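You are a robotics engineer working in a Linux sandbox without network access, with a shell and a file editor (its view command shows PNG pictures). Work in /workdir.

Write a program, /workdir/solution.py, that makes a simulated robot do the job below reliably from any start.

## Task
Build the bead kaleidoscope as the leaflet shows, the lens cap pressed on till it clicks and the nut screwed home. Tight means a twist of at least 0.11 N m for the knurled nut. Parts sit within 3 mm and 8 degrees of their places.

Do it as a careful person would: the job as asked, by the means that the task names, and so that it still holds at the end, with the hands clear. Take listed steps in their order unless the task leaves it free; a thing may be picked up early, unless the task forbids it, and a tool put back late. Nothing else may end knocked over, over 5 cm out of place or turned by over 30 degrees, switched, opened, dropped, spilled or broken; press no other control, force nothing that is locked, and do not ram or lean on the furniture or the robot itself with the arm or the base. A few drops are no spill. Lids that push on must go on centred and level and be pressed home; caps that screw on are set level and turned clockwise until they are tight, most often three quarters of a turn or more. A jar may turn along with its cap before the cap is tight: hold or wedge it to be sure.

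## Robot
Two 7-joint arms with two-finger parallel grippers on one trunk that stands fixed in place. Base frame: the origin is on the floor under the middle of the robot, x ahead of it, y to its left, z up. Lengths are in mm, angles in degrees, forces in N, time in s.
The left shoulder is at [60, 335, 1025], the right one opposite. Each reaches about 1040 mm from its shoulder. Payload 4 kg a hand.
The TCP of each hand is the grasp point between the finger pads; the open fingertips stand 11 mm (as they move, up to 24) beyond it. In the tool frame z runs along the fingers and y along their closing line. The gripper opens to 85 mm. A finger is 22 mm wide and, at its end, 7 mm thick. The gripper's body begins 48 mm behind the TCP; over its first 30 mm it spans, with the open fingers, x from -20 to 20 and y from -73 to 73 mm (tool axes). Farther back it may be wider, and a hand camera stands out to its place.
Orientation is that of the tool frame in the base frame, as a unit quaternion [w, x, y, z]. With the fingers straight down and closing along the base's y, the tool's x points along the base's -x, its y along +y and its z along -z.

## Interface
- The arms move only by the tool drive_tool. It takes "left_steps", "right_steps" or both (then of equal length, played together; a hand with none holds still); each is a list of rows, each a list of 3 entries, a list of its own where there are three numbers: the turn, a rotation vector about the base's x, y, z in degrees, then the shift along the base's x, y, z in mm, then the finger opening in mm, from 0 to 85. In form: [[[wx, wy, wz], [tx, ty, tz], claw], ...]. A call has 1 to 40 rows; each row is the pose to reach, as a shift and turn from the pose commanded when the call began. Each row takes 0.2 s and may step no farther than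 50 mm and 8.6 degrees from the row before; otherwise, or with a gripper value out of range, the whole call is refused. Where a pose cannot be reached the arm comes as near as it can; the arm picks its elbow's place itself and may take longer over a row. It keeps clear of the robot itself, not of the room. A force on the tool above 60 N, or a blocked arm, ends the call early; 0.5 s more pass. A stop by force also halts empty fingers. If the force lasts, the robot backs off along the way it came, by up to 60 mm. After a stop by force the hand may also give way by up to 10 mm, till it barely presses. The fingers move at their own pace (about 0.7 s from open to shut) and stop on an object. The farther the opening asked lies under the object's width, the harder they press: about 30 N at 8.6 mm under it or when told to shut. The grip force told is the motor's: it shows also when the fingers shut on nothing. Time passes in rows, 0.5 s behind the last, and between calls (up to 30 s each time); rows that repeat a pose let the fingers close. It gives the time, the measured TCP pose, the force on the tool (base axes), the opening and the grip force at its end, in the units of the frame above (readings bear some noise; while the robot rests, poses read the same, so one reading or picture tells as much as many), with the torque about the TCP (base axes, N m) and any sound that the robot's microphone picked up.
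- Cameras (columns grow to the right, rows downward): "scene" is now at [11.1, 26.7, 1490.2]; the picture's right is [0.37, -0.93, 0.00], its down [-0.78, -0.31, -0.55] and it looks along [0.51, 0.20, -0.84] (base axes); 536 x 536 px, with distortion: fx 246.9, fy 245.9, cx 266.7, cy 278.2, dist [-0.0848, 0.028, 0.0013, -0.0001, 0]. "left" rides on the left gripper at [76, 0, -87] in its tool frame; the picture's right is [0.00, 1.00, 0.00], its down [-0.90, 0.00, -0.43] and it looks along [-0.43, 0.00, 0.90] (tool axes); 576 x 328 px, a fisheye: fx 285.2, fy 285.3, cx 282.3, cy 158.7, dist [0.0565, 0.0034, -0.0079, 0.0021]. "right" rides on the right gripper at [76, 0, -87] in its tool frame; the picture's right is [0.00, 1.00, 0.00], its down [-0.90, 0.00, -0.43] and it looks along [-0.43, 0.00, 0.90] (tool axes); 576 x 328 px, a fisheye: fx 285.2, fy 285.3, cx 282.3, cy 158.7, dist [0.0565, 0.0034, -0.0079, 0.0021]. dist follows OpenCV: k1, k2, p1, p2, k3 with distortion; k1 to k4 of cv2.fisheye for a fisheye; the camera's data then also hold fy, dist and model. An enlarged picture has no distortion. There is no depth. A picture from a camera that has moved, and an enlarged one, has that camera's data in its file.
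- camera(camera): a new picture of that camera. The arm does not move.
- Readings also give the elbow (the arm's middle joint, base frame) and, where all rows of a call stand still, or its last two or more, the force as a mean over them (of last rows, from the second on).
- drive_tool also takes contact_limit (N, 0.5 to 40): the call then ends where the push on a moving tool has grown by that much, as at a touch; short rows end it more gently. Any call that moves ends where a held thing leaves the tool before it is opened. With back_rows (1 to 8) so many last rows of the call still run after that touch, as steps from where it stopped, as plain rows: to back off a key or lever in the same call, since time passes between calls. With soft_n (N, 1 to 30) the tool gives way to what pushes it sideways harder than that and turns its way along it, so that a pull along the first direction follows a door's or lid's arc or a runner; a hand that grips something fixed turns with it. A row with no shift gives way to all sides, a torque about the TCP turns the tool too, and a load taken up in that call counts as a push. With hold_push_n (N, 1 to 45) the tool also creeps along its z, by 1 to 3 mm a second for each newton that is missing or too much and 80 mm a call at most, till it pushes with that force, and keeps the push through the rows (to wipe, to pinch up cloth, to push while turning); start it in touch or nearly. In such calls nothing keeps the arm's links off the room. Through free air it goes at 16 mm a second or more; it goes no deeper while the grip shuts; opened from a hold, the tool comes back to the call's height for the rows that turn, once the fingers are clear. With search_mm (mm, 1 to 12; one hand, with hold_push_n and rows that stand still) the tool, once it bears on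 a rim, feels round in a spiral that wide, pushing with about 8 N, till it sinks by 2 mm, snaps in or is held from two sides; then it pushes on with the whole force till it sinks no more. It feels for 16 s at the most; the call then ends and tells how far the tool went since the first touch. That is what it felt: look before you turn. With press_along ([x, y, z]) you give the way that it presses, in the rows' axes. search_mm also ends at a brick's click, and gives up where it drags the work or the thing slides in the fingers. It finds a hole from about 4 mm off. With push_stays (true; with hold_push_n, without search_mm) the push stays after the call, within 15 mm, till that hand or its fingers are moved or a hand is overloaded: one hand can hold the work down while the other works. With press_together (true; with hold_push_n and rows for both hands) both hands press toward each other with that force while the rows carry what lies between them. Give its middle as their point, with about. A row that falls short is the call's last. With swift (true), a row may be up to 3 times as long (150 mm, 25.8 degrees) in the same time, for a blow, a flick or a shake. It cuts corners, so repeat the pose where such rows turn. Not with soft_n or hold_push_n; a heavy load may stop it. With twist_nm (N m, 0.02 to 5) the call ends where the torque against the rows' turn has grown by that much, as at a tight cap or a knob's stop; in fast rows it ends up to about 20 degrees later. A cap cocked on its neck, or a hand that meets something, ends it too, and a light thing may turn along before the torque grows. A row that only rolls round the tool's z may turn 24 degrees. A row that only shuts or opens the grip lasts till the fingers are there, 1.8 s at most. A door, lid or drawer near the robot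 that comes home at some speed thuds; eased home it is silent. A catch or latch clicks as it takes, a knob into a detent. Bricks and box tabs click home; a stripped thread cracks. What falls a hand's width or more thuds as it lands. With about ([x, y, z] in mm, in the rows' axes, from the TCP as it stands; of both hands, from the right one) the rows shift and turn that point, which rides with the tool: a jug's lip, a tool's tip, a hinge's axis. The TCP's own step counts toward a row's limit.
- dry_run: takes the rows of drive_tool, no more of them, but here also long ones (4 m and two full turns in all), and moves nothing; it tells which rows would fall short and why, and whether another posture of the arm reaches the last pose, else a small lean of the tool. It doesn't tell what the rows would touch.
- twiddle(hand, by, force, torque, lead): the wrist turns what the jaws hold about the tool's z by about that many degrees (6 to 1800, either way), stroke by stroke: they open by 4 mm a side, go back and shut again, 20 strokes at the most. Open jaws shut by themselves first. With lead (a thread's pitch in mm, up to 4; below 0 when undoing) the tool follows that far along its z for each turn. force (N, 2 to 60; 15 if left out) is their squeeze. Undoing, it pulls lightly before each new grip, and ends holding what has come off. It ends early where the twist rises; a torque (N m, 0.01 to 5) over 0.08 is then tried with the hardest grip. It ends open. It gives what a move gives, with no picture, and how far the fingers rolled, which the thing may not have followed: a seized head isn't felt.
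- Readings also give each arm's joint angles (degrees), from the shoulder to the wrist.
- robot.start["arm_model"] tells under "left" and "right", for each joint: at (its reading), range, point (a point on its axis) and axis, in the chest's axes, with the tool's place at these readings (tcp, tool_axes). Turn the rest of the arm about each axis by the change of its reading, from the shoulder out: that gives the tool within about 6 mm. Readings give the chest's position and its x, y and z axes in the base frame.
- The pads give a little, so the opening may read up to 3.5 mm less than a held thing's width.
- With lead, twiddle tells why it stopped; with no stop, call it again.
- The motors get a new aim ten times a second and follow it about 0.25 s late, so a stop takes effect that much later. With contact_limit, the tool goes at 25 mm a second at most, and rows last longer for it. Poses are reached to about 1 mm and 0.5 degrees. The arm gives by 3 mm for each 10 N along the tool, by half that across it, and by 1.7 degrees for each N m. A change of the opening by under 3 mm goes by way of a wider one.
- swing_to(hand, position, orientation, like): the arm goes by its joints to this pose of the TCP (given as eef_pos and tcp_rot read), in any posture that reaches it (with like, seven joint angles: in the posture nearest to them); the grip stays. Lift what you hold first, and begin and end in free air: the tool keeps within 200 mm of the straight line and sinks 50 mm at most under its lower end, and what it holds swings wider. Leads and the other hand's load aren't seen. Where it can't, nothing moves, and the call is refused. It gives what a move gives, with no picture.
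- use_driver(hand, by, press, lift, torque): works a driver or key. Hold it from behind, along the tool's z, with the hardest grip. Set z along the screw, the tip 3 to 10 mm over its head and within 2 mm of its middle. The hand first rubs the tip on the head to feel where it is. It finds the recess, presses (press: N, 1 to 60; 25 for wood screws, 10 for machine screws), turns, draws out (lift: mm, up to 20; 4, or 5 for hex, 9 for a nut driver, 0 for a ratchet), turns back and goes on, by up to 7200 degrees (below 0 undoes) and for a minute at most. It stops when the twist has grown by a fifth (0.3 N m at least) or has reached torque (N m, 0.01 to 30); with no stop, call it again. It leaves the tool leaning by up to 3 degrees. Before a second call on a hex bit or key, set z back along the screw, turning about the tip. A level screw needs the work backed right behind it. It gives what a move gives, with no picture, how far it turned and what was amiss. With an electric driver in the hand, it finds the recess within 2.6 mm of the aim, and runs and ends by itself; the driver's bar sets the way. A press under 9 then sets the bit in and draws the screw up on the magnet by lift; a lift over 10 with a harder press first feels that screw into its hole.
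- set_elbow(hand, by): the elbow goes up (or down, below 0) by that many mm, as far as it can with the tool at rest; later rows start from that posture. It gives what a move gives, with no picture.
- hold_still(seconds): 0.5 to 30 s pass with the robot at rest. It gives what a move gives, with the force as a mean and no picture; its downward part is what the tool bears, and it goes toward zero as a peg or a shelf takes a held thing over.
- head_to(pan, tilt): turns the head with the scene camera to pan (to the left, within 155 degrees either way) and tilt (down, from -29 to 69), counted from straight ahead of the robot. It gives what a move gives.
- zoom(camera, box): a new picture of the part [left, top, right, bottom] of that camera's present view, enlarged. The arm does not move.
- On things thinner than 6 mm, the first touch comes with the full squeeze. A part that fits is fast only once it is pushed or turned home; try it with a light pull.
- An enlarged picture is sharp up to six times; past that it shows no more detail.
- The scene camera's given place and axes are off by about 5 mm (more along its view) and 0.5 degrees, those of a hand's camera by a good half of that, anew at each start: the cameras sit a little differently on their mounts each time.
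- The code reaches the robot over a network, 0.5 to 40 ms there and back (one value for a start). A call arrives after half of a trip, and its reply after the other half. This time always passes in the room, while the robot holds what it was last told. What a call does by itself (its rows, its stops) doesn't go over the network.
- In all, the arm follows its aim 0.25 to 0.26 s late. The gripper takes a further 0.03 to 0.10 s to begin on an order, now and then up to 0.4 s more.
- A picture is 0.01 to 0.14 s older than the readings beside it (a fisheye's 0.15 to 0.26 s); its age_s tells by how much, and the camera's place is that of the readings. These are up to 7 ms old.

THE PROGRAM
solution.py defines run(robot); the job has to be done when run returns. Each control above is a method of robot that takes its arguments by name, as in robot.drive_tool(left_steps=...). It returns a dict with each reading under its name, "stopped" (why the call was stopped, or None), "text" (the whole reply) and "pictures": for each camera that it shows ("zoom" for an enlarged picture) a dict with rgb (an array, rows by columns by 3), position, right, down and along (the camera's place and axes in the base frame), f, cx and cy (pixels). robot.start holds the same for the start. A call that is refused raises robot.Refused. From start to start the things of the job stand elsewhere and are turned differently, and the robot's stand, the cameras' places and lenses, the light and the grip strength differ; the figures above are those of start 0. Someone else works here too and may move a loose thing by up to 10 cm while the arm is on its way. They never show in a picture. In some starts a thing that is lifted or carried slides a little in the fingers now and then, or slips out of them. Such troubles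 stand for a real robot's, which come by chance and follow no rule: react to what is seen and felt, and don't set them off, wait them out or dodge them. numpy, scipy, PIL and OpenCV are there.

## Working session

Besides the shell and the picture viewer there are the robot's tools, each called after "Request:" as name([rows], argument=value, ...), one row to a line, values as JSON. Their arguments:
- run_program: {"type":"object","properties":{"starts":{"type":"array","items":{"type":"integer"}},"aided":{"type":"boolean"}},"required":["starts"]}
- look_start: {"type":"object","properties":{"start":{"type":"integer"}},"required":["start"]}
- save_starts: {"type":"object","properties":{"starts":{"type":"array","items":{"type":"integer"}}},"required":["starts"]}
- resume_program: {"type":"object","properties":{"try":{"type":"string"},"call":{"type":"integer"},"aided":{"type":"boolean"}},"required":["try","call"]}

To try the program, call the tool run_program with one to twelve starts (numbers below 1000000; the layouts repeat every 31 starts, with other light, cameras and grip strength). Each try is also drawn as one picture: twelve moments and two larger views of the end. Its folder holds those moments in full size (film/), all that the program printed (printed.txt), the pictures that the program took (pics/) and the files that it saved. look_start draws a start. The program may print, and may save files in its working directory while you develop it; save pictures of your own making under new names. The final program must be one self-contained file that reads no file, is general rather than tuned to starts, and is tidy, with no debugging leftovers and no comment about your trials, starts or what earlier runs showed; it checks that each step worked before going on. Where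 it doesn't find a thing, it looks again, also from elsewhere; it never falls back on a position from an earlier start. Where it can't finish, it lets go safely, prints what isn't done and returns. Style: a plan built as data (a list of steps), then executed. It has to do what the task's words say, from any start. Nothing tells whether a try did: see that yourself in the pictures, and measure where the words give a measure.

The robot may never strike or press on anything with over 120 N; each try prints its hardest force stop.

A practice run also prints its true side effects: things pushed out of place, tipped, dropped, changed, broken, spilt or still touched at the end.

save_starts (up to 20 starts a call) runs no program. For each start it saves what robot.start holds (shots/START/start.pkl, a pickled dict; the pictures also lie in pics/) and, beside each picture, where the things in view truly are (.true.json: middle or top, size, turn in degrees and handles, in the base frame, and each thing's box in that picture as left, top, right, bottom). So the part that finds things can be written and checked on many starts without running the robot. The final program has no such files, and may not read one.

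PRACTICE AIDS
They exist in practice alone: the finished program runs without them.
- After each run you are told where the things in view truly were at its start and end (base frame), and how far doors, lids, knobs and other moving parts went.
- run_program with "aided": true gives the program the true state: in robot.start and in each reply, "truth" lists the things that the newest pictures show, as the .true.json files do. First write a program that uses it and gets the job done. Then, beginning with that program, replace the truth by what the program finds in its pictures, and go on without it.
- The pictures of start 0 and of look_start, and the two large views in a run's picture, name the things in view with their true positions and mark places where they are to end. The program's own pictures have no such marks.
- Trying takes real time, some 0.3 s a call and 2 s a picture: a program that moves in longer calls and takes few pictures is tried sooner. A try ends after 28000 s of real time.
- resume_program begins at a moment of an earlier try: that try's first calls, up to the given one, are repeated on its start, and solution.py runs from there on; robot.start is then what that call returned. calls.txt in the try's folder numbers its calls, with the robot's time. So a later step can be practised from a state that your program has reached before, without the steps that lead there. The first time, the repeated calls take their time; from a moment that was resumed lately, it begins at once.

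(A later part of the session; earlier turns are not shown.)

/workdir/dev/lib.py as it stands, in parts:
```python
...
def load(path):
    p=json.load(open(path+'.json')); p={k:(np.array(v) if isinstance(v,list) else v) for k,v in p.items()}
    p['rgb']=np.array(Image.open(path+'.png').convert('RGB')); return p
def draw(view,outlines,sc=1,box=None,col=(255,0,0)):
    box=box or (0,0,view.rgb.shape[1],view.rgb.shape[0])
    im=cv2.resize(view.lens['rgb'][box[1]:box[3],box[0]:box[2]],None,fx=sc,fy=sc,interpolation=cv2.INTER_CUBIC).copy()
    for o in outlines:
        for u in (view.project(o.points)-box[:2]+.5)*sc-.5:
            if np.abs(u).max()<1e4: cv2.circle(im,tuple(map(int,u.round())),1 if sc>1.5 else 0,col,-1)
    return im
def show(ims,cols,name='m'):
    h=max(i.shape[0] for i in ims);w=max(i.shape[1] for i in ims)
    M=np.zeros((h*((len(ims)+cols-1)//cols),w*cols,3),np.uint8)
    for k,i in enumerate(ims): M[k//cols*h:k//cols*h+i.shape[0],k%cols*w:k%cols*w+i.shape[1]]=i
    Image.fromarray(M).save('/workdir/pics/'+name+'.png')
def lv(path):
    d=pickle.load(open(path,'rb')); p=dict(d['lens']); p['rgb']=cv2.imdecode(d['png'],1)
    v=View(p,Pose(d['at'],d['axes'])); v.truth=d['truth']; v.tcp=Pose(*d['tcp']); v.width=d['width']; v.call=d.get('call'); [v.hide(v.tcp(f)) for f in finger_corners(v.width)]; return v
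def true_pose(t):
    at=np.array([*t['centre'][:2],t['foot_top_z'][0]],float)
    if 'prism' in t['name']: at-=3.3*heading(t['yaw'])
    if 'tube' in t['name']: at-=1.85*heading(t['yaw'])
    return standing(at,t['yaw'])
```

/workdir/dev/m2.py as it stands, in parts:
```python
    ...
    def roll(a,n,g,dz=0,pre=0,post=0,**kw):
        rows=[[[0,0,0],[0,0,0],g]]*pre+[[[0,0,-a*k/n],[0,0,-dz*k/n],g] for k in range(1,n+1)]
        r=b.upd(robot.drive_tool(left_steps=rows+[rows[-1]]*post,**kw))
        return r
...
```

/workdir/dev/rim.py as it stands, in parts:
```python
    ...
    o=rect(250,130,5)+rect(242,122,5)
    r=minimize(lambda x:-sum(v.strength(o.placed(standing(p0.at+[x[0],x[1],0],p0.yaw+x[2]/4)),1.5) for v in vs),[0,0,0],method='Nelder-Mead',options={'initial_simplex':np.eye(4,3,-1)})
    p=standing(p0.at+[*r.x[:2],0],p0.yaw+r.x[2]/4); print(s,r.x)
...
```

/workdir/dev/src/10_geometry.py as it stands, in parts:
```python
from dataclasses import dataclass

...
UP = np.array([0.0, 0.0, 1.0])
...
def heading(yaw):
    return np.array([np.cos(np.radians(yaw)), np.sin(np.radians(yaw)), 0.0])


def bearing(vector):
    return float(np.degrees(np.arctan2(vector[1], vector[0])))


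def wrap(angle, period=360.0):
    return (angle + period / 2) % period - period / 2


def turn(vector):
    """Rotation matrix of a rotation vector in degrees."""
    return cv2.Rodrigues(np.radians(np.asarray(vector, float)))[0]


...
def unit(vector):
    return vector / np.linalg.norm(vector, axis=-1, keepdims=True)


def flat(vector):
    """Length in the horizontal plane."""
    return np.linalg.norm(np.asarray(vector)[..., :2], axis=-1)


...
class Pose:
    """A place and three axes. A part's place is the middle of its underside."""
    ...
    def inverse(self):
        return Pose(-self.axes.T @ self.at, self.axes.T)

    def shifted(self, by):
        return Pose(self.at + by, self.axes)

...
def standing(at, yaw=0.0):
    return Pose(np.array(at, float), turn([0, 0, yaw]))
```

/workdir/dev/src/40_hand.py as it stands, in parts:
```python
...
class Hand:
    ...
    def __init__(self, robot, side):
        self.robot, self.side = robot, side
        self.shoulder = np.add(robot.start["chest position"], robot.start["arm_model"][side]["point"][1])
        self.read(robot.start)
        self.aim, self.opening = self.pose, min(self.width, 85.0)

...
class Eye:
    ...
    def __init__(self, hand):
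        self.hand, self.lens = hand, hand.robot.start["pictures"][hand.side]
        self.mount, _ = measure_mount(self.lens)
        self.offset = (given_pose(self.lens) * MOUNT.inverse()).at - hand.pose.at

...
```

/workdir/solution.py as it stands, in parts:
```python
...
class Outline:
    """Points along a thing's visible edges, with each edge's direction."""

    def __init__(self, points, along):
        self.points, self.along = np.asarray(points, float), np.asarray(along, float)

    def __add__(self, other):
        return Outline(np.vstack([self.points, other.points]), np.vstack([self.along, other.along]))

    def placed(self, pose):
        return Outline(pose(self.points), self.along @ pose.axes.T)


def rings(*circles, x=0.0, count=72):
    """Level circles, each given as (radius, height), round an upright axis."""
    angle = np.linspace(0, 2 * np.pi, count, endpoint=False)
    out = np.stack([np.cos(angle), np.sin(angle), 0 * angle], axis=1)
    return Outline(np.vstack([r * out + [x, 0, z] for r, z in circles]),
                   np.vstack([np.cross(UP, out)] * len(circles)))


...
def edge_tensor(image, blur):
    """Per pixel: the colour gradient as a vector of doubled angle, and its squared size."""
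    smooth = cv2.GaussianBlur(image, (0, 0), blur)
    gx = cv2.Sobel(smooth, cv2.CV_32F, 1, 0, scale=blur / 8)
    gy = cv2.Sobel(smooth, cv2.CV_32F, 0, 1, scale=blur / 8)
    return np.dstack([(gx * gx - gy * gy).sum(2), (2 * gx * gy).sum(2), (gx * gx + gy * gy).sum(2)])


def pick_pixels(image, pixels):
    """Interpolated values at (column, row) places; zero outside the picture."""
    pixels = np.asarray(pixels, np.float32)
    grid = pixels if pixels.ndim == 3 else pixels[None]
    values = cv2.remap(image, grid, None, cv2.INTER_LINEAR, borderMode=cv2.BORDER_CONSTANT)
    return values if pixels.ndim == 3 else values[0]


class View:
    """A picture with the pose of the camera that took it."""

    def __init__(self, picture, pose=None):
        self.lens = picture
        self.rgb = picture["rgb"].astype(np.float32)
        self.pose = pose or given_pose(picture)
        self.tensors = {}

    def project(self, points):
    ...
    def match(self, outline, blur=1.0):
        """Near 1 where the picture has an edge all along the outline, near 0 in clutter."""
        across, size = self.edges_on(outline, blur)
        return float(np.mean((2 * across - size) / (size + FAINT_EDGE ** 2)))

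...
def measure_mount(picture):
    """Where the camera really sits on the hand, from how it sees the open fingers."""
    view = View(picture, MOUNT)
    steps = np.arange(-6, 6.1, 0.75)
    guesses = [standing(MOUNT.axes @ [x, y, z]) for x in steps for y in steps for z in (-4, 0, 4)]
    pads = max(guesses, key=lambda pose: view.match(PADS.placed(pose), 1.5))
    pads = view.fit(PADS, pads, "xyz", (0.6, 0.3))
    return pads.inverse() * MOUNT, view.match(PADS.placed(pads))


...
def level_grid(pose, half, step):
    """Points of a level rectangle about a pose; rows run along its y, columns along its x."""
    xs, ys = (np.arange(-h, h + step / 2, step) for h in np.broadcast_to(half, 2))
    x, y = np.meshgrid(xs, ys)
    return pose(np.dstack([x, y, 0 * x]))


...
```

View /workdir/pics/m.png

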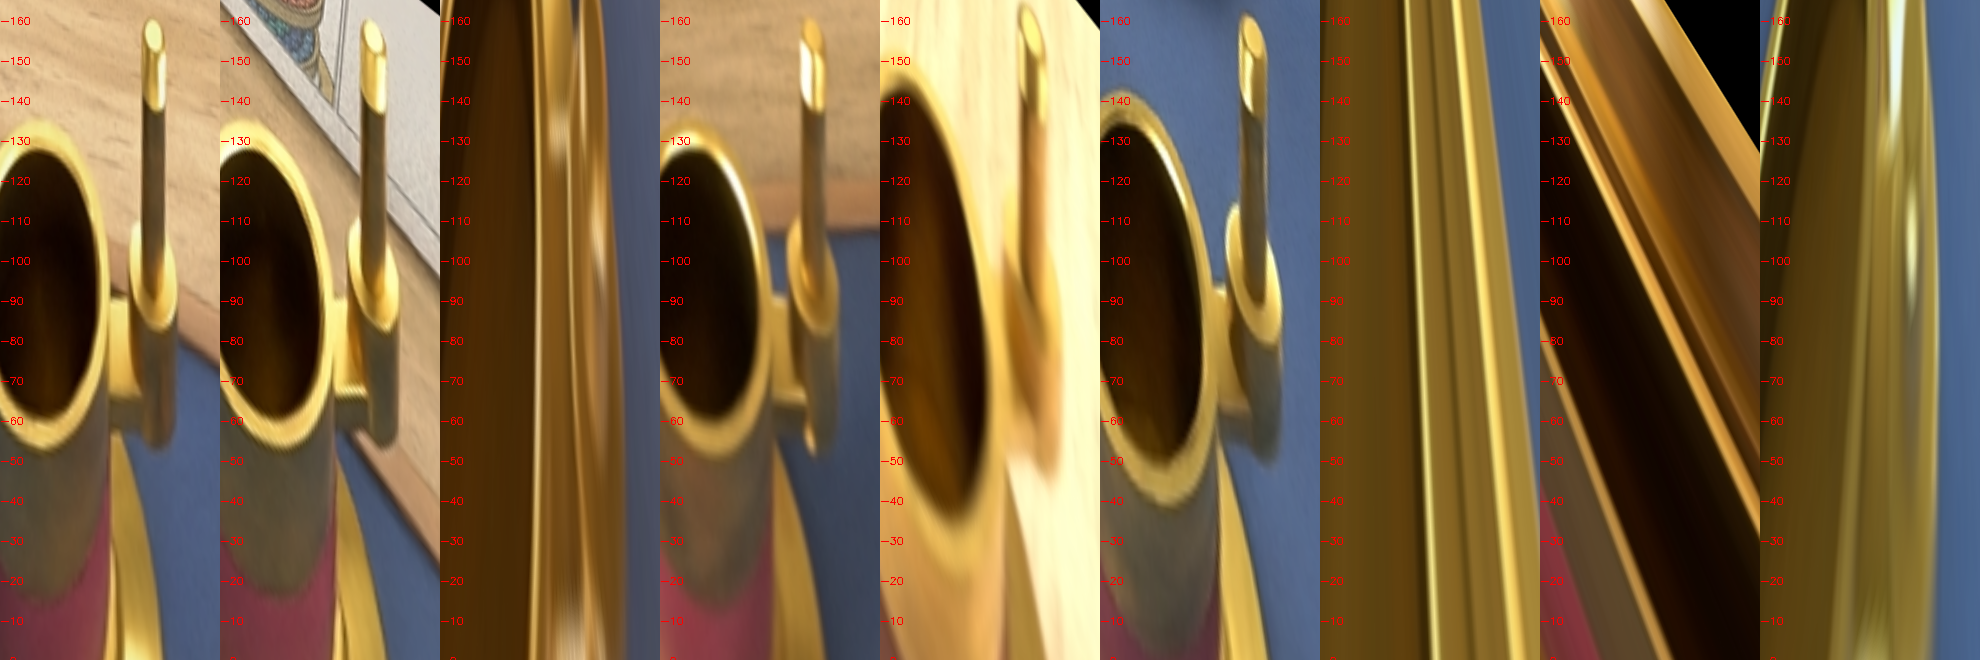

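```bash
cd /workdir/dev; cat > src/20_vision.py <<'E'
# ---------------------------------------------------------------- pictures

FAINT_EDGE = 3.0


class Outline:
    """Points along a thing's visible edges, with each edge's direction."""

    def __init__(self, points, along):
        self.points, self.along = np.asarray(points, float), np.asarray(along, float)

    def __add__(self, other):
        return Outline(np.vstack([self.points, other.points]), np.vstack([self.along, other.along]))

    def placed(self, pose):
        return Outline(pose(self.points), self.along @ pose.axes.T)

    def where(self, keep):
        return Outline(self.points[keep], self.along[keep])


def rings(*circles, x=0.0, count=72):
    """Level circles, each given as (radius, height), round an upright axis."""
    angle = np.linspace(0, 2 * np.pi, count, endpoint=False)
    out = np.stack([np.cos(angle), np.sin(angle), 0 * angle], axis=1)
    return Outline(np.vstack([r * out + [x, 0, z] for r, z in circles]),
                   np.vstack([np.cross(UP, out)] * len(circles)))


def lines(*segments, count=16):
    share = np.linspace(0.06, 0.94, count)[:, None]
    ends = np.array(segments, float)
    return Outline(np.vstack([a + share * (b - a) for a, b in ends]),
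                   np.repeat(unit(ends[:, 1] - ends[:, 0]), count, axis=0))


def polygon(corners, count=16):
    return lines(*zip(corners, np.roll(corners, 1, axis=0)), count=count)


def flanks(camera, x, radius, bottom, top):
    """The two lines that bound an upright cylinder as seen from camera."""
    aside = radius * heading(bearing(camera - [x, 0, 0]) + 90)
    return lines(*(([x, 0, bottom] + side * aside, [x, 0, top] + side * aside) for side in (1, -1)), count=30)


def edge_tensor(image, blur):
    """Per pixel: the colour gradient as a vector of doubled angle, and its squared size."""
    smooth = cv2.GaussianBlur(image, (0, 0), blur)
    gx = cv2.Sobel(smooth, cv2.CV_32F, 1, 0, scale=blur / 8)
    gy = cv2.Sobel(smooth, cv2.CV_32F, 0, 1, scale=blur / 8)
    over_colours = np.ones((1, 3), np.float32)
    return np.dstack([cv2.transform(term, over_colours)
                      for term in (gx * gx - gy * gy, 2 * gx * gy, gx * gx + gy * gy)])


def pick_pixels(image, pixels):
    """Interpolated values at (column, row) places; zero outside the picture."""
    pixels = np.asarray(pixels, np.float32)
    grid = pixels if pixels.ndim == 3 else pixels[None]
    values = cv2.remap(image, grid, None, cv2.INTER_LINEAR, borderMode=cv2.BORDER_CONSTANT)
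    return values if pixels.ndim == 3 else values[0]


def level_grid(pose, half, step):
    """Points of a level rectangle about a pose; rows run along its y, columns along its x."""
    xs, ys = (np.arange(-h, h + step / 2, step) for h in np.broadcast_to(half, 2))
    x, y = np.meshgrid(xs, ys)
    return pose(np.dstack([x, y, 0 * x]))


def given_pose(picture):
    axes = np.stack([picture["right"], picture["down"], picture["along"]], axis=1)
    return Pose(np.array(picture["position"], float), Rotation.from_matrix(axes).as_matrix())


class View:
    """A picture with the pose of the camera that took it."""

    def __init__(self, picture, pose=None):
        self.lens = picture
        self.rgb = picture["rgb"].astype(np.float32)
        self.pose = pose or given_pose(picture)
        self.tensors = {}
        self.clear = cv2.erode(np.ones(self.rgb.shape[:2], np.float32), np.ones((9, 9)), borderValue=0)

    def project(self, points):
        local = (np.asarray(points, float) - self.pose.at) @ self.pose.axes
        depth = np.maximum(local[..., 2], 1e-3)
        x, y = local[..., 0] / depth, local[..., 1] / depth
        lens, k = self.lens, self.lens.get("dist")
        if lens.get("model") == "fisheye":
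            radius = np.hypot(x, y) + 1e-12
            angle = np.arctan(radius)
            scale = angle * np.polyval([k[3], k[2], k[1], k[0], 1], angle ** 2) / radius
            x, y = x * scale, y * scale
        elif k is not None:
            r2 = x * x + y * y
            scale = np.polyval([k[4], k[1], k[0], 1], r2)
            x, y = (x * scale + 2 * k[2] * x * y + k[3] * (r2 + 2 * x * x),
                    y * scale + k[2] * (r2 + 2 * y * y) + 2 * k[3] * x * y)
        return np.stack([lens["cx"] + lens["f"] * x, lens["cy"] + lens.get("fy", lens["f"]) * y], axis=-1) - 0.5

    def onto_level(self, points, height):
        """Where the lines of sight through these points cross a height."""
        rays = points - self.pose.at
        return self.pose.at + rays * (height - self.pose.at[2]) / rays[..., 2:]

    def pixel_size(self, point):
        return float((point - self.pose.at) @ self.pose.axes[:, 2]) / self.lens["f"]

    def colours(self, points):
        return pick_pixels(self.rgb, self.project(points))

    def hide(self, corners):
        """From now on, disregard what lies behind this convex body."""
        cv2.fillConvexPoly(self.clear, cv2.convexHull(self.project(corners).astype(np.int32)), 0)

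    def shows(self, points):
        return pick_pixels(self.clear, self.project(points))

    def edges_on(self, outline, blur):
        """For each outline point: squared gradient across the outline, and in all. blur is in mm."""
        blur = max(0.8, round(2.5 * blur / self.pixel_size(outline.points.mean(axis=0))) / 2.5)
        if blur not in self.tensors:
            self.tensors[blur] = edge_tensor(self.rgb, blur)
        pixels = self.project(outline.points)
        dx, dy = unit(self.project(outline.points + 0.1 * outline.along) - pixels).T
        c, s, size = pick_pixels(self.tensors[blur], pixels).T
        return np.maximum(size - c * (dx * dx - dy * dy) - s * 2 * dx * dy, 0) / 2, size

    def match(self, outline, blur=0.3):
        """Near 1 where the picture has an edge all along the outline, near 0 in clutter."""
        across, size = self.edges_on(outline, blur)
        shown = self.shows(outline.points)
        return float(shown @ ((2 * across - size) / (size + FAINT_EDGE ** 2)) / max(shown.sum(), 0.5 * len(shown)))

    def search(self, outline, yaws, middle, half, count):
        """The best few level poses of an outline within half mm of middle, best first."""
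        level = outline.points[:, 2].mean() * UP
        step = max(0.45, self.pixel_size(middle + level))
        edge = int(flat(outline.points).max() * 1.15 / step) + 2
        grid = level_grid(standing(middle + level), step * (int(half / step) + edge), step)
        c, s, size = cv2.split(edge_tensor(self.colours(grid), 1.2))
        weight = self.shows(grid) / (size + FAINT_EDGE ** 2)
        fields, scores = (c * weight, s * weight), []
        for yaw in yaws:
            placed = outline.placed(standing(middle, yaw))
            spots, onward = (self.onto_level(placed.points + t * placed.along, grid[0, 0, 2]) for t in (0, 0.1))
            columns, rows = np.clip(np.round((spots - middle)[:, :2] / step).astype(int) + edge, 0, 2 * edge).T
            dx, dy = unit(onward - spots)[:, :2].T
            kernels = np.zeros((2, 2 * edge + 1, 2 * edge + 1), np.float32)
            np.add.at(kernels, (0, rows, columns), dy * dy - dx * dx)
            np.add.at(kernels, (1, rows, columns), -2 * dx * dy)
            scores.append(sum(cv2.matchTemplate(*pair, cv2.TM_CCORR) for pair in zip(fields, kernels)))
        score, which = np.max(scores, axis=0) / len(outline.points), np.argmax(scores, axis=0)
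        found = []
        while len(found) < count and score.max() > 0.25:
            row, column = np.unravel_index(score.argmax(), score.shape)
            found.append(standing(grid[row + edge, column + edge] - level, yaws[which[row, column]]))
            cv2.circle(score, (int(column), int(row)), int(8 / step), -1, -1)
        return found


def fit(views, outline, pose, free="xy", blurs=(0.6, 0.3, 0.15)):
    """The pose at which the outline lies best on the edges in these views. free names shifts
    (x, y, z) and turns (a, b about x, y; c about z); blurs are in mm, from coarse to fine."""
    index = ["xyzabc".index(name) for name in free]
    pivot = outline.points.mean(axis=0)
    degrees = np.degrees(1 / np.linalg.norm(outline.points - pivot, axis=1).mean())
    for blur in blurs:
        start, middle = pose, pose(pivot)
        shown = [view.shows(pose(outline.points)) for view in views]
        sight = unit(middle - np.mean([view.pose.at for view in views], axis=0))
        ways = np.stack([[1, 0, 0], [0, 1, 0], 4 * sight], axis=1)

        def posed(values):
            change = np.zeros(6)
            change[index] = values
            axes = turn(degrees * change[3:]) @ start.axes
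            return Pose(middle + ways @ change[:3] - axes @ pivot, axes)

        def misfit(values):
            placed = outline.placed(posed(values))
            return -sum(np.mean(part * view.edges_on(placed, blur)[0] ** 0.25) for view, part in zip(views, shown))

        step = max(blur, views[0].pixel_size(middle))
        pose = posed(minimize(misfit, np.zeros(len(index)), method="Nelder-Mead",
                              options={"initial_simplex": step * np.eye(len(index) + 1, len(index), -1),
                                       "xatol": step / 15, "fatol": 2e-3}).x)
    return pose


def nudge(view, outline, pose, span):
    """The pose shifted level, by up to span mm, to where the outline matches best."""
    shifts = level_grid(standing([0, 0, 0]), span, 0.8).reshape(-1, 3)
    return max((pose.shifted(by) for by in shifts), key=lambda there: view.match(outline.placed(there), 0.5))


# The hand camera as it is built, and the edges of the open finger pads, in the tool frame.
MOUNT = Pose(np.array([76.3, 0.0, -86.4]), turn([0, 0, 90]) @ turn([-25.5, 0, 0]))
PAD_EDGES = [((11, 49.55, -26), (11, 49.55, 7)), ((11, 44.35, -26), (11, 44.35, 7)),
             ((10.5, 44.5, 8.5), (10.5, 49.5, 8.5)), ((11, 44.5, -26.5), (11, 49.5, -26.5)),
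             ((-7, 42.75, 11), (7, 42.75, 11)), ((-11, 42.8, -22), (-11, 42.8, 6))]
PADS = lines(*PAD_EDGES, *(np.array(PAD_EDGES) * [1, -1, 1]))


def measure_mount(picture):
    """Where the camera really sits on the hand, from how it sees the open fingers."""
    view = View(picture, MOUNT)
    steps = np.arange(-6, 6.1, 0.75)
    guesses = [standing(MOUNT.axes @ [x, y, z]) for x in steps for y in steps for z in (-4, 0, 4)]
    pads = max(guesses, key=lambda pose: view.match(PADS.placed(pose), 0.55))
    return fit([view], PADS, pads, "xyz", (0.6, 0.3)).inverse() * MOUNT


E
cat > src/30_board.py <<'E'
# ---------------------------------------------------------------- the bead board

DESK_HEIGHT = 740.0                  # of any desk, roughly; the views of the board then tell it exactly
FELT_HALF = np.array([243.0, 123.0])
RIM_WIDTH, RIM_HEIGHT = 7.0, 3.5
FELT_OVER_DESK = 9.0
FELT_EDGE = polygon([[*(FELT_HALF * sign), 3] for sign in ((1, 1), (-1, 1), (-1, -1), (1, -1))], count=80)


def blueness(rgb):
    return (rgb[..., 2] - rgb[..., 0]) / (rgb.sum(axis=-1) + 30.0)


def find_board(view):
    """The board's pose (x along it, y away from the robot): the rectangle of its size
    that is most blue against its surround. None if there is no such thing in view."""
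    step = 5.0
    grid = level_grid(standing([650, 100, DESK_HEIGHT]), (600, 900), step)
    blue = blueness(view.colours(grid))
    patch = level_grid(standing([0, 0, 0]), 320, step)
    best, board = 0.09, None
    for yaw in np.arange(0, 180, 2.0):
        beyond = (np.abs(patch @ turn([0, 0, yaw]))[..., :2] - FELT_HALF).max(axis=2)
        inside, around = (beyond < 0) & (beyond > -40), (beyond >= 0) & (beyond < 30)
        contrast = cv2.filter2D(blue, -1, inside / inside.sum() - around / around.sum())
        if contrast.max() > best:
            at = grid.reshape(-1, 3)[contrast.argmax()]
            best, board = contrast.max(), standing(at, yaw if heading(yaw + 90) @ at > 0 else yaw - 180)
    return board


E
cat > src/35_parts.py <<'E'
# ---------------------------------------------------------------- the parts

AXLE_OFFSET, AXLE_HEIGHT = 28.6, 157.0
MOUTH_HEIGHT, BOSS_HEIGHT = 99.0, 97.0
PRISM_LENGTH = 78.0


def triangle(radius, height):
    return polygon([radius * heading(yaw) + height * UP for yaw in (0, 120, 240)])


def colour_between(view, pose, inner, outer, height):
    """Mean colour of what shows of a level annulus."""
    points = pose(rings(*((r, height) for r in np.linspace(inner, outer, 6))).points)
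    return np.average(view.colours(points), axis=0, weights=view.shows(points) + 1e-6)


def plain_grey(view, pose):
    colours = view.colours(pose(rings((2, PRISM_LENGTH), (4, PRISM_LENGTH)).points))
    return abs(blueness(colours.mean(axis=0))) < 0.14 and colours.std(axis=0).mean() < 30


def white_in_brass(view, pose):
    lens, rim = colour_between(view, pose, 0, 11, 12), colour_between(view, pose, 15, 19, 12)
    return lens[2] > rim[2] + 15 and blueness(rim) < -0.05


def white_with_hole(view, pose):
    face, hole = colour_between(view, pose, 4.6, 5.6, 14), colour_between(view, pose, 0, 2, 14)
    return abs(blueness(face)) < 0.13 and hole.sum() < 0.9 * face.sum()


def blue_beads(view, pose):
    return blueness(colour_between(view, pose, 18, 33, 6)) > 0


def red_beads(view, pose):
    red, green, blue = colour_between(view, pose, 18, 33, 6)
    return red > 1.3 * max(green, blue)


def brass_with_hole(view, pose):
    face, hole = colour_between(view, pose, 6, 11, 15), colour_between(view, pose, 0, 2, 15)
    return blueness(face) < -0.05 and hole.sum() < 0.9 * face.sum()


def dark_inside(view, pose):
    return colour_between(view, pose, 0, 12, 16)[0] < colour_between(view, pose, 17, 21, 16)[0]


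@dataclass(frozen=True)
class Grip:
    pitch: float           # the tool's lean
    low: float             # the fingertips' height over the part's underside
    cost: float


def leaning_grips(*lows):
    return tuple(Grip(pitch, low, cost + 2 * rank) for rank, low in enumerate(lows)
                 for pitch, cost in ((25, 0), (10, 1), (35, 1), (48, 3)))


@dataclass(eq=False)
class Part:
    name: str
    columns: tuple         # its bulk as upright cylinders: (x, radius, top)
    face: Outline          # edges in one level plane: what is searched for
    outline: Outline       # all edges seen from above: what is measured by
    looks: object = None   # tells by colour whether an outline found is this part
    width: float = 0.0     # between the fingers
    grips: tuple = ()
    seat: tuple = (0, 0, 0)    # its place in the tube's frame, whose x points at the axle
    yaws: tuple = (0,)

    @property
    def radius(self):
        return max(radius for _, radius, _ in self.columns)

    @property
    def height(self):
        return max(top for _, _, top in self.columns)

    def hull(self):
        return rings((self.radius + 1, 0), (self.radius + 1, self.height), count=16).points


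WHEEL = dict(columns=((0, 38, 5), (0, 9, 17)), face=rings((38, 5), (36, 5)),
             outline=rings((38, 5), (36, 5), (9, 17), (4.25, 17), (3.3, 16.1)), width=18, grips=leaning_grips(8))
TUBE = Part("tube", ((0, 31, 6), (0, 17.2, MOUTH_HEIGHT), (AXLE_OFFSET, 6, BOSS_HEIGHT), (AXLE_OFFSET, 3, AXLE_HEIGHT)),
            rings((17.2, 99), (14.4, 99)), rings((17.2, 99), (15.2, 99), (14.05, 97.8)), width=34.4,
            grips=(Grip(15, 84, 0), Grip(28, 82, 0.5), Grip(4, 84, 2), Grip(60, 55, 4)))
PRISM = Part("mirror prism", ((0, 13.2, PRISM_LENGTH),), triangle(12.9, PRISM_LENGTH),
             triangle(13.15, PRISM_LENGTH - 0.3) + triangle(12.4, PRISM_LENGTH), plain_grey,
             19.8, leaning_grips(60), (0, 0, 20), tuple(range(0, 120, 6)))
CAP = Part("lens cap", ((0, 20.5, 12),), rings((20.4, 12), (13.3, 12)),
           rings((20.5, 11), (19.6, 12), (13.8, 12), (13.1, 11.3)), white_in_brass,
           41, leaning_grips(2, 5.5), (0, 0, 91))
COLLAR = Part("spacer collar", ((0, 6.5, 14),), rings((6.5, 14), (3.5, 14)),
              rings((6.5, 14), (4.1, 14), (3.3, 13.2)), white_with_hole,
              13, leaning_grips(2, 6), (AXLE_OFFSET, 0, 97.5))
BLUE_WHEEL = Part("blue wheel", looks=blue_beads, seat=(AXLE_OFFSET, 0, 112), **WHEEL)
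RED_WHEEL = Part("red wheel", looks=red_beads, seat=(AXLE_OFFSET, 0, 129), **WHEEL)
NUT = Part("knurled nut", ((0, 13.2, 15),), rings((12.8, 15), (3.5, 15)),
           rings((12.95, 14.2), (12.15, 15), (4.28, 15), (3.35, 14.1)), brass_with_hole,
           26, (Grip(0, 2, -8), Grip(0, 6, -6)) + leaning_grips(2, 6), (AXLE_OFFSET, 0, 146))
RING = Part("wooden ring", ((0, 23, 16),), rings((23, 16), (15.5, 16)), rings((23, 16), (15.5, 16)), dark_inside)
LOOSE_PARTS = (BLUE_WHEEL, RED_WHEEL, CAP, NUT, PRISM, COLLAR)
FOOT = rings((31, 3))


E
cat > src/38_bench.py <<'E'
# ---------------------------------------------------------------- what is known of the desk

class Bench:
    """The board, where each thing stands, and which parts are on the tube."""

    def __init__(self, board):
        self.board, self.places, self.fitted, self.dismissed = board, {}, [TUBE], []

    def loose(self):
        return [part for part in LOOSE_PARTS if part not in self.fitted]

    def beyond_felt(self, points):
        return (np.abs(self.board.inverse()(points)[..., :2]) - FELT_HALF).max(axis=-1)

    def level(self, at):
        """The height of the felt or the desk at this place."""
        return self.board.at[2] - (FELT_OVER_DESK if self.beyond_felt(at) > RIM_WIDTH else 0)

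    def tube_columns(self):
        return [(x + part.seat[0], radius, top + part.seat[2])
                for part in self.fitted for x, radius, top in part.columns]

    def columns(self, without=None):
        """Everything that stands on the desk, as rows of x, y, top and radius."""
        return np.array([[*pose([x, 0, top]), radius] for part, pose in self.places.items() if part is not without
                         for x, radius, top in (self.tube_columns() if part is TUBE else part.columns)]).reshape(-1, 4)

    def gaps(self, points, without=None):
        """How far these points keep from each thing, from the board's rim and from the leaflet behind it."""
        columns = self.columns(without)
        aside = flat(points[:, None, :2] - columns[:, :2]) - columns[:, 3]
        things = np.maximum(aside, points[:, 2:] - columns[:, 2]).min(axis=0)
        _, across, up = self.board.inverse()(points).T
        rim = np.maximum(np.abs(self.beyond_felt(points) - RIM_WIDTH / 2) - RIM_WIDTH / 2, up - RIM_HEIGHT)
        leaflet = np.where(up < 275, FELT_HALF[1] + 25 + 0.25 * up - across, np.inf)
        return np.array([*things, rim.min(), leaflet.min()])

    def set_on_surface(self, view, part, pose, lift=0.0):
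        """The pose moved along the line of sight till the part stands on what is under it."""
        up = (part.face.points[:, 2].mean() + lift) * UP
        return Pose(view.onto_level(pose.at + up, self.level(pose.at) + up[2]) - up, pose.axes)

    def sight_part(self, view, part, middle, half):
        """(match, pose) of the best upright sighting of a loose part, or None."""
        found = []
        for pose in view.search(part.face, part.yaws, middle, half, 4):
            pose = self.set_on_surface(view, part, pose)
            if part.looks(view, pose) and not self.ruled_out(part, pose):
                pose = fit([view], part.face, pose, "xyc" if part is PRISM else "xy", (0.6,))
                found.append((view.match(part.face.placed(pose), 0.5), pose))
        return max((seen for seen in found if seen[0] > 0.66), key=lambda seen: seen[0], default=None)

    def ruled_out(self, part, pose):
        return any(other is part and flat(at - pose.at) < 6 for other, at in self.dismissed)

    def axle_outline(self, view, pose):
        bottom = max([BOSS_HEIGHT] + [part.seat[2] + part.height for part in self.fitted if part.seat[0]])
        tip = rings((1.9, AXLE_HEIGHT), (2.8, AXLE_HEIGHT - 1), x=AXLE_OFFSET, count=24)
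        return tip + flanks(pose.inverse()(view.pose.at), AXLE_OFFSET, 2.9, min(bottom, 150), AXLE_HEIGHT - 1)

    def tube_outline(self, view, pose):
        """What shows of the tube and the parts on it, in the tube's frame."""
        outline = FOOT + rings((6, BOSS_HEIGHT), x=AXLE_OFFSET, count=40) + self.axle_outline(view, pose)
        for part in self.fitted:
            if part is not PRISM:
                outline += part.outline.placed(standing(part.seat))
        camera, points = pose.inverse()(view.pose.at), outline.points
        keep = np.ones(len(points), bool)
        for x, radius, top in self.tube_columns():
            under = top - points[:, 2]
            crossing = points + (camera - points) * (under / (camera[2] - points[:, 2]))[:, None]
            keep &= (under < 3.5) | (flat(crossing - [x, 0, 0]) > radius - 0.3)
        return outline.where(keep)

    def tube_match(self, view, pose, blur=0.5):
        return view.match(self.tube_outline(view, pose).placed(pose), blur)

    def sight_tube(self, view, middle, half):
        """(match, pose) of the tube with what is on it, or None: first its widest top, then its turn."""
        top = [part for part in self.fitted if part not in (PRISM, COLLAR, NUT)][-1]
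        seat, found = standing(top.seat), []
        for pose in view.search(top.face.placed(standing(top.seat[2] * UP)), (0,), middle, half, 4):
            pose = self.set_on_surface(view, top, pose, top.seat[2]).shifted(top.seat[2] * UP)
            pose = fit([view], top.face, pose, "xy", (0.6,))
            if view.match(top.face.placed(pose), 0.5) > 0.55:
                pose = max((standing(pose.at, yaw) * seat.inverse() for yaw in range(0, 360, 3)),
                           key=lambda there: self.tube_match(view, there, 0.8))
                pose = fit([view], self.tube_outline(view, pose), pose, "xyc", (0.6, 0.3))
                if top.seat[0] or view.match(FOOT.placed(pose), 0.9) > 0.5:
                    found.append((self.tube_match(view, pose), pose))
        return max((seen for seen in found if seen[0] > 0.5), key=lambda seen: seen[0], default=None)

    def note(self, views, in_hand=None):
        """Take from these views where things stand. Returns the things that were seen."""
        seen = []
        for part in [TUBE, *self.loose()] + [RING] * (RING not in self.places):
            sightings = []
            for view in views if part is not in_hand else ():
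                middle = view.onto_level(view.pose([0, 0, 100]), self.board.at[2])
                half = 0.6 * view.pixel_size(middle) * view.rgb.shape[0]
                sightings.append(self.sight_tube(view, middle, half) if part is TUBE
                                 else self.sight_part(view, part, middle, half))
            if any(sightings):
                pose = self.places[part] = max(filter(None, sightings), key=lambda seen: seen[0])[1]
                seen.append(part)
                for view, (x, radius, top) in product(views, self.tube_columns() if part is TUBE else part.columns):
                    view.hide(pose(rings((0.7 * radius, top), x=x, count=12).points))
        return seen


E
sed -i 's/^from dataclasses import dataclass/from dataclasses import dataclass\nfrom itertools import product/' src/10_geometry.py
sed -i 's/self.mount, _ = measure_mount/self.mount = measure_mount/' src/40_hand.py
cat > d1.py <<'E'
from lib import *
N={'kaleidoscope tube':TUBE,'mirror prism':PRISM,'lens cap':CAP,'spacer collar':COLLAR,'blue bead wheel':BLUE_WHEEL,'red bead wheel':RED_WHEEL,'knurled nut':NUT}
for d in sorted(glob.glob('data/sv*')):
    vs=[lv(f) for f in sorted(glob.glob(d+'/view*.pkl'))]; out=[]; t0=time.time()
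    B=Bench(fit(vs,FELT_EDGE,Pose(*pickle.load(open(d+'/board.pkl','rb'))),'xyzc',(8,4,2,1,.5)))
    log={}
    sp,st=B.sight_part,B.sight_tube
    def a(v,p,*k):
        r=sp(v,p,*k); log.setdefault(p,[]).append(r); return r
    def b(v,*k):
        r=st(v,*k); log.setdefault(TUBE,[]).append(r); return r
    B.sight_part,B.sight_tube=a,b
    B.note(vs)
    for n,P in N.items():
        tp=true_pose(vs[-1].truth[n]); p=B.places.get(P)
        out.append('%s %s[%s]'%(P.name.split()[-1][:3],'--' if p is None else '%.1f'%flat(p.at-tp.at)+('/%d'%wrap(p.yaw-tp.yaw,120 if P is PRISM else 360) if P in(TUBE,PRISM) else ''),
           ' '.join('%d%s'%(r[0]*100,'!' if flat(r[1].at-tp.at)>6 else '') for r in log[P] if r)))
    print(d[7:],*out,B.board.inverse()(B.places[RING].at).round(),round(time.time()-t0),sep=' ')
E
python3 d1.py
```

```text
10 tub 0.9/0[69 78] pri 1.0/0[84 83] cap 0.1[94] col 0.9[97 98] whe 0.3[83 81] whe 0.4[68 93 92] nut 0.7[92 94 94] [-131.   55.    0.] 9
11 tub 1.0/0[79 77] pri 2.4/0[87] cap 1.1[97 97] col 1.6[94 98] whe 1.5[88 87] whe 1.1[75 73 81] nut 1.2[89 92] [-130.   55.   -0.] 10
12 tub 1.3/0[71 82] pri 1.5/0[79 88] cap 2.3[97 98 98] col 1.2[97 97] whe 2.2[92 92] whe 2.0[83 87] nut 1.8[93 94] [-130.   54.    0.] 9
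13 tub 0.3/118[79] pri 1.0/0[83 95] cap 0.2[94 95 90] col 1.0[96 98 97] whe 2.4[90 95] whe 2.1[86 74 66] nut 0.4[94 95] [-130.   55.    0.] 8
14 tub 1.3/0[71 78] pri 0.9/1[80] cap 1.2[96 97 84] col 1.9[93 97] whe 1.2[78 80] whe 3.1[74 78] nut 2.7[93 94] [-131.   53.    0.] 8
15 tub 2.6/0[75 85] pri 1.2/0[84 89] cap 2.5[88 97] col 2.7[97 97] whe 2.9[88 92] whe 3.1[93 95] nut 1.7[91] [-130.   53.    0.] 9
17 tub 1.3/0[76] pri 0.6/0[91 77] cap 1.2[98 98] col 1.0[97 97] whe 1.7[90 90] whe 1.0[71 75 74] nut 1.1[92 94 96] [-130.   54.    0.] 9
19 tub 1.6/0[83] pri 0.8/1[78 90] cap 0.6[97 97] col 0.9[94 98 97] whe 0.8[78 79] whe 0.1[89 92 93] nut 0.2[92 93] [-131.   54.    0.] 9
3 tub 1.8/1[85 91] pri --[] cap 0.3[97 98 98] col 0.6[96 97 97] whe 0.8[92 93] whe 0.7[84 87] nut 0.5[96 96] [-131.   54.    0.] 8
5 tub 1.7/0[85 73] pri 1.4/0[96 93] cap 1.5[97 98] col 1.4[96 96] whe 0.9[89 91] whe 1.3[90 91 94] nut 0.9[92 92 92] [-130.   54.    0.] 10
6 tub 0.5/0[70 92] pri 1.3/0[88 93] cap 1.5[97 97 97] col 0.5[97 97] whe 1.2[96 97] whe 0.5[77 92] nut 1.5[96 95] [-131.   54.    0.] 10
7 tub 3.9/0[82 90] pri 2.8/0[97] cap 2.9[98 98] col 1.6[97 98] whe 2.7[94 94] whe 2.5[80 88] nut 1.8[96 97 96] [-130.   54.    0.] 10
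9 tub 2.3/0[83 78] pri 3.0/0[82 85] cap 2.0[96 97] col 2.7[93 97] whe 3.0[86 87] whe 2.0[84 83 81] nut 2.7[92 92] [-130.   53.    0.] 9
```

```bash
cd /workdir/dev; python3 - <<'E'
from lib import *
d='data/sv13'; vs=[lv(f) for f in sorted(glob.glob(d+'/view*.pkl'))]
B=Bench(fit(vs,FELT_EDGE,Pose(*pickle.load(open(d+'/board.pkl','rb'))),'xyzc',(8,4,2,1,.5)))
v=vs[0]; tp=true_pose(v.truth['kaleidoscope tube']); q,p=B.sight_tube(v,tp.at+UP*9,40); print(q,p.at,p.yaw,tp.at,tp.yaw)
print(np.array([B.tube_match(v,standing(p.at,y),.8) for y in range(0,360,3)]))
t=standing(p.at,tp.yaw)
show([draw(v,[B.tube_outline(v,x).placed(x)],3,(0,300,240,520)) for x in (p,t)],2)
E
```

```text
0.7934754736750149 [368.59 512.39 728.74] -160.49538160215715 [368.71 512.17 730.  ] 81.0
[0.58 0.62 0.65 0.6  0.55 0.53 0.53 0.54 0.57 0.58 0.59 0.61 0.62 0.64 0.65 0.66 0.66 0.65 0.65 0.63 0.63 0.65 0.67 0.68 0.64 0.66 0.73 0.78 0.76 0.64 0.63 0.65 0.64
 0.72 0.71 0.71 0.65 0.68 0.71 0.73 0.68 0.71 0.71 0.7  0.71 0.73 0.69 0.69 0.69 0.69 0.7  0.72 0.68 0.65 0.65 0.68 0.69 0.69 0.72 0.76 0.78 0.77 0.79 0.8  0.8  0.81
 0.82 0.81 0.79 0.76 0.74 0.73 0.73 0.72 0.73 0.74 0.73 0.72 0.69 0.65 0.63 0.58 0.57 0.6  0.6  0.58 0.55 0.57 0.58 0.57 0.61 0.65 0.64 0.59 0.58 0.62 0.58 0.54 0.62
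 0.63 0.58 0.58 0.58 0.56 0.52 0.51 0.49 0.49 0.49 0.49 0.48 0.5  0.52 0.53 0.57 0.63 0.62 0.6  0.59 0.58]
```

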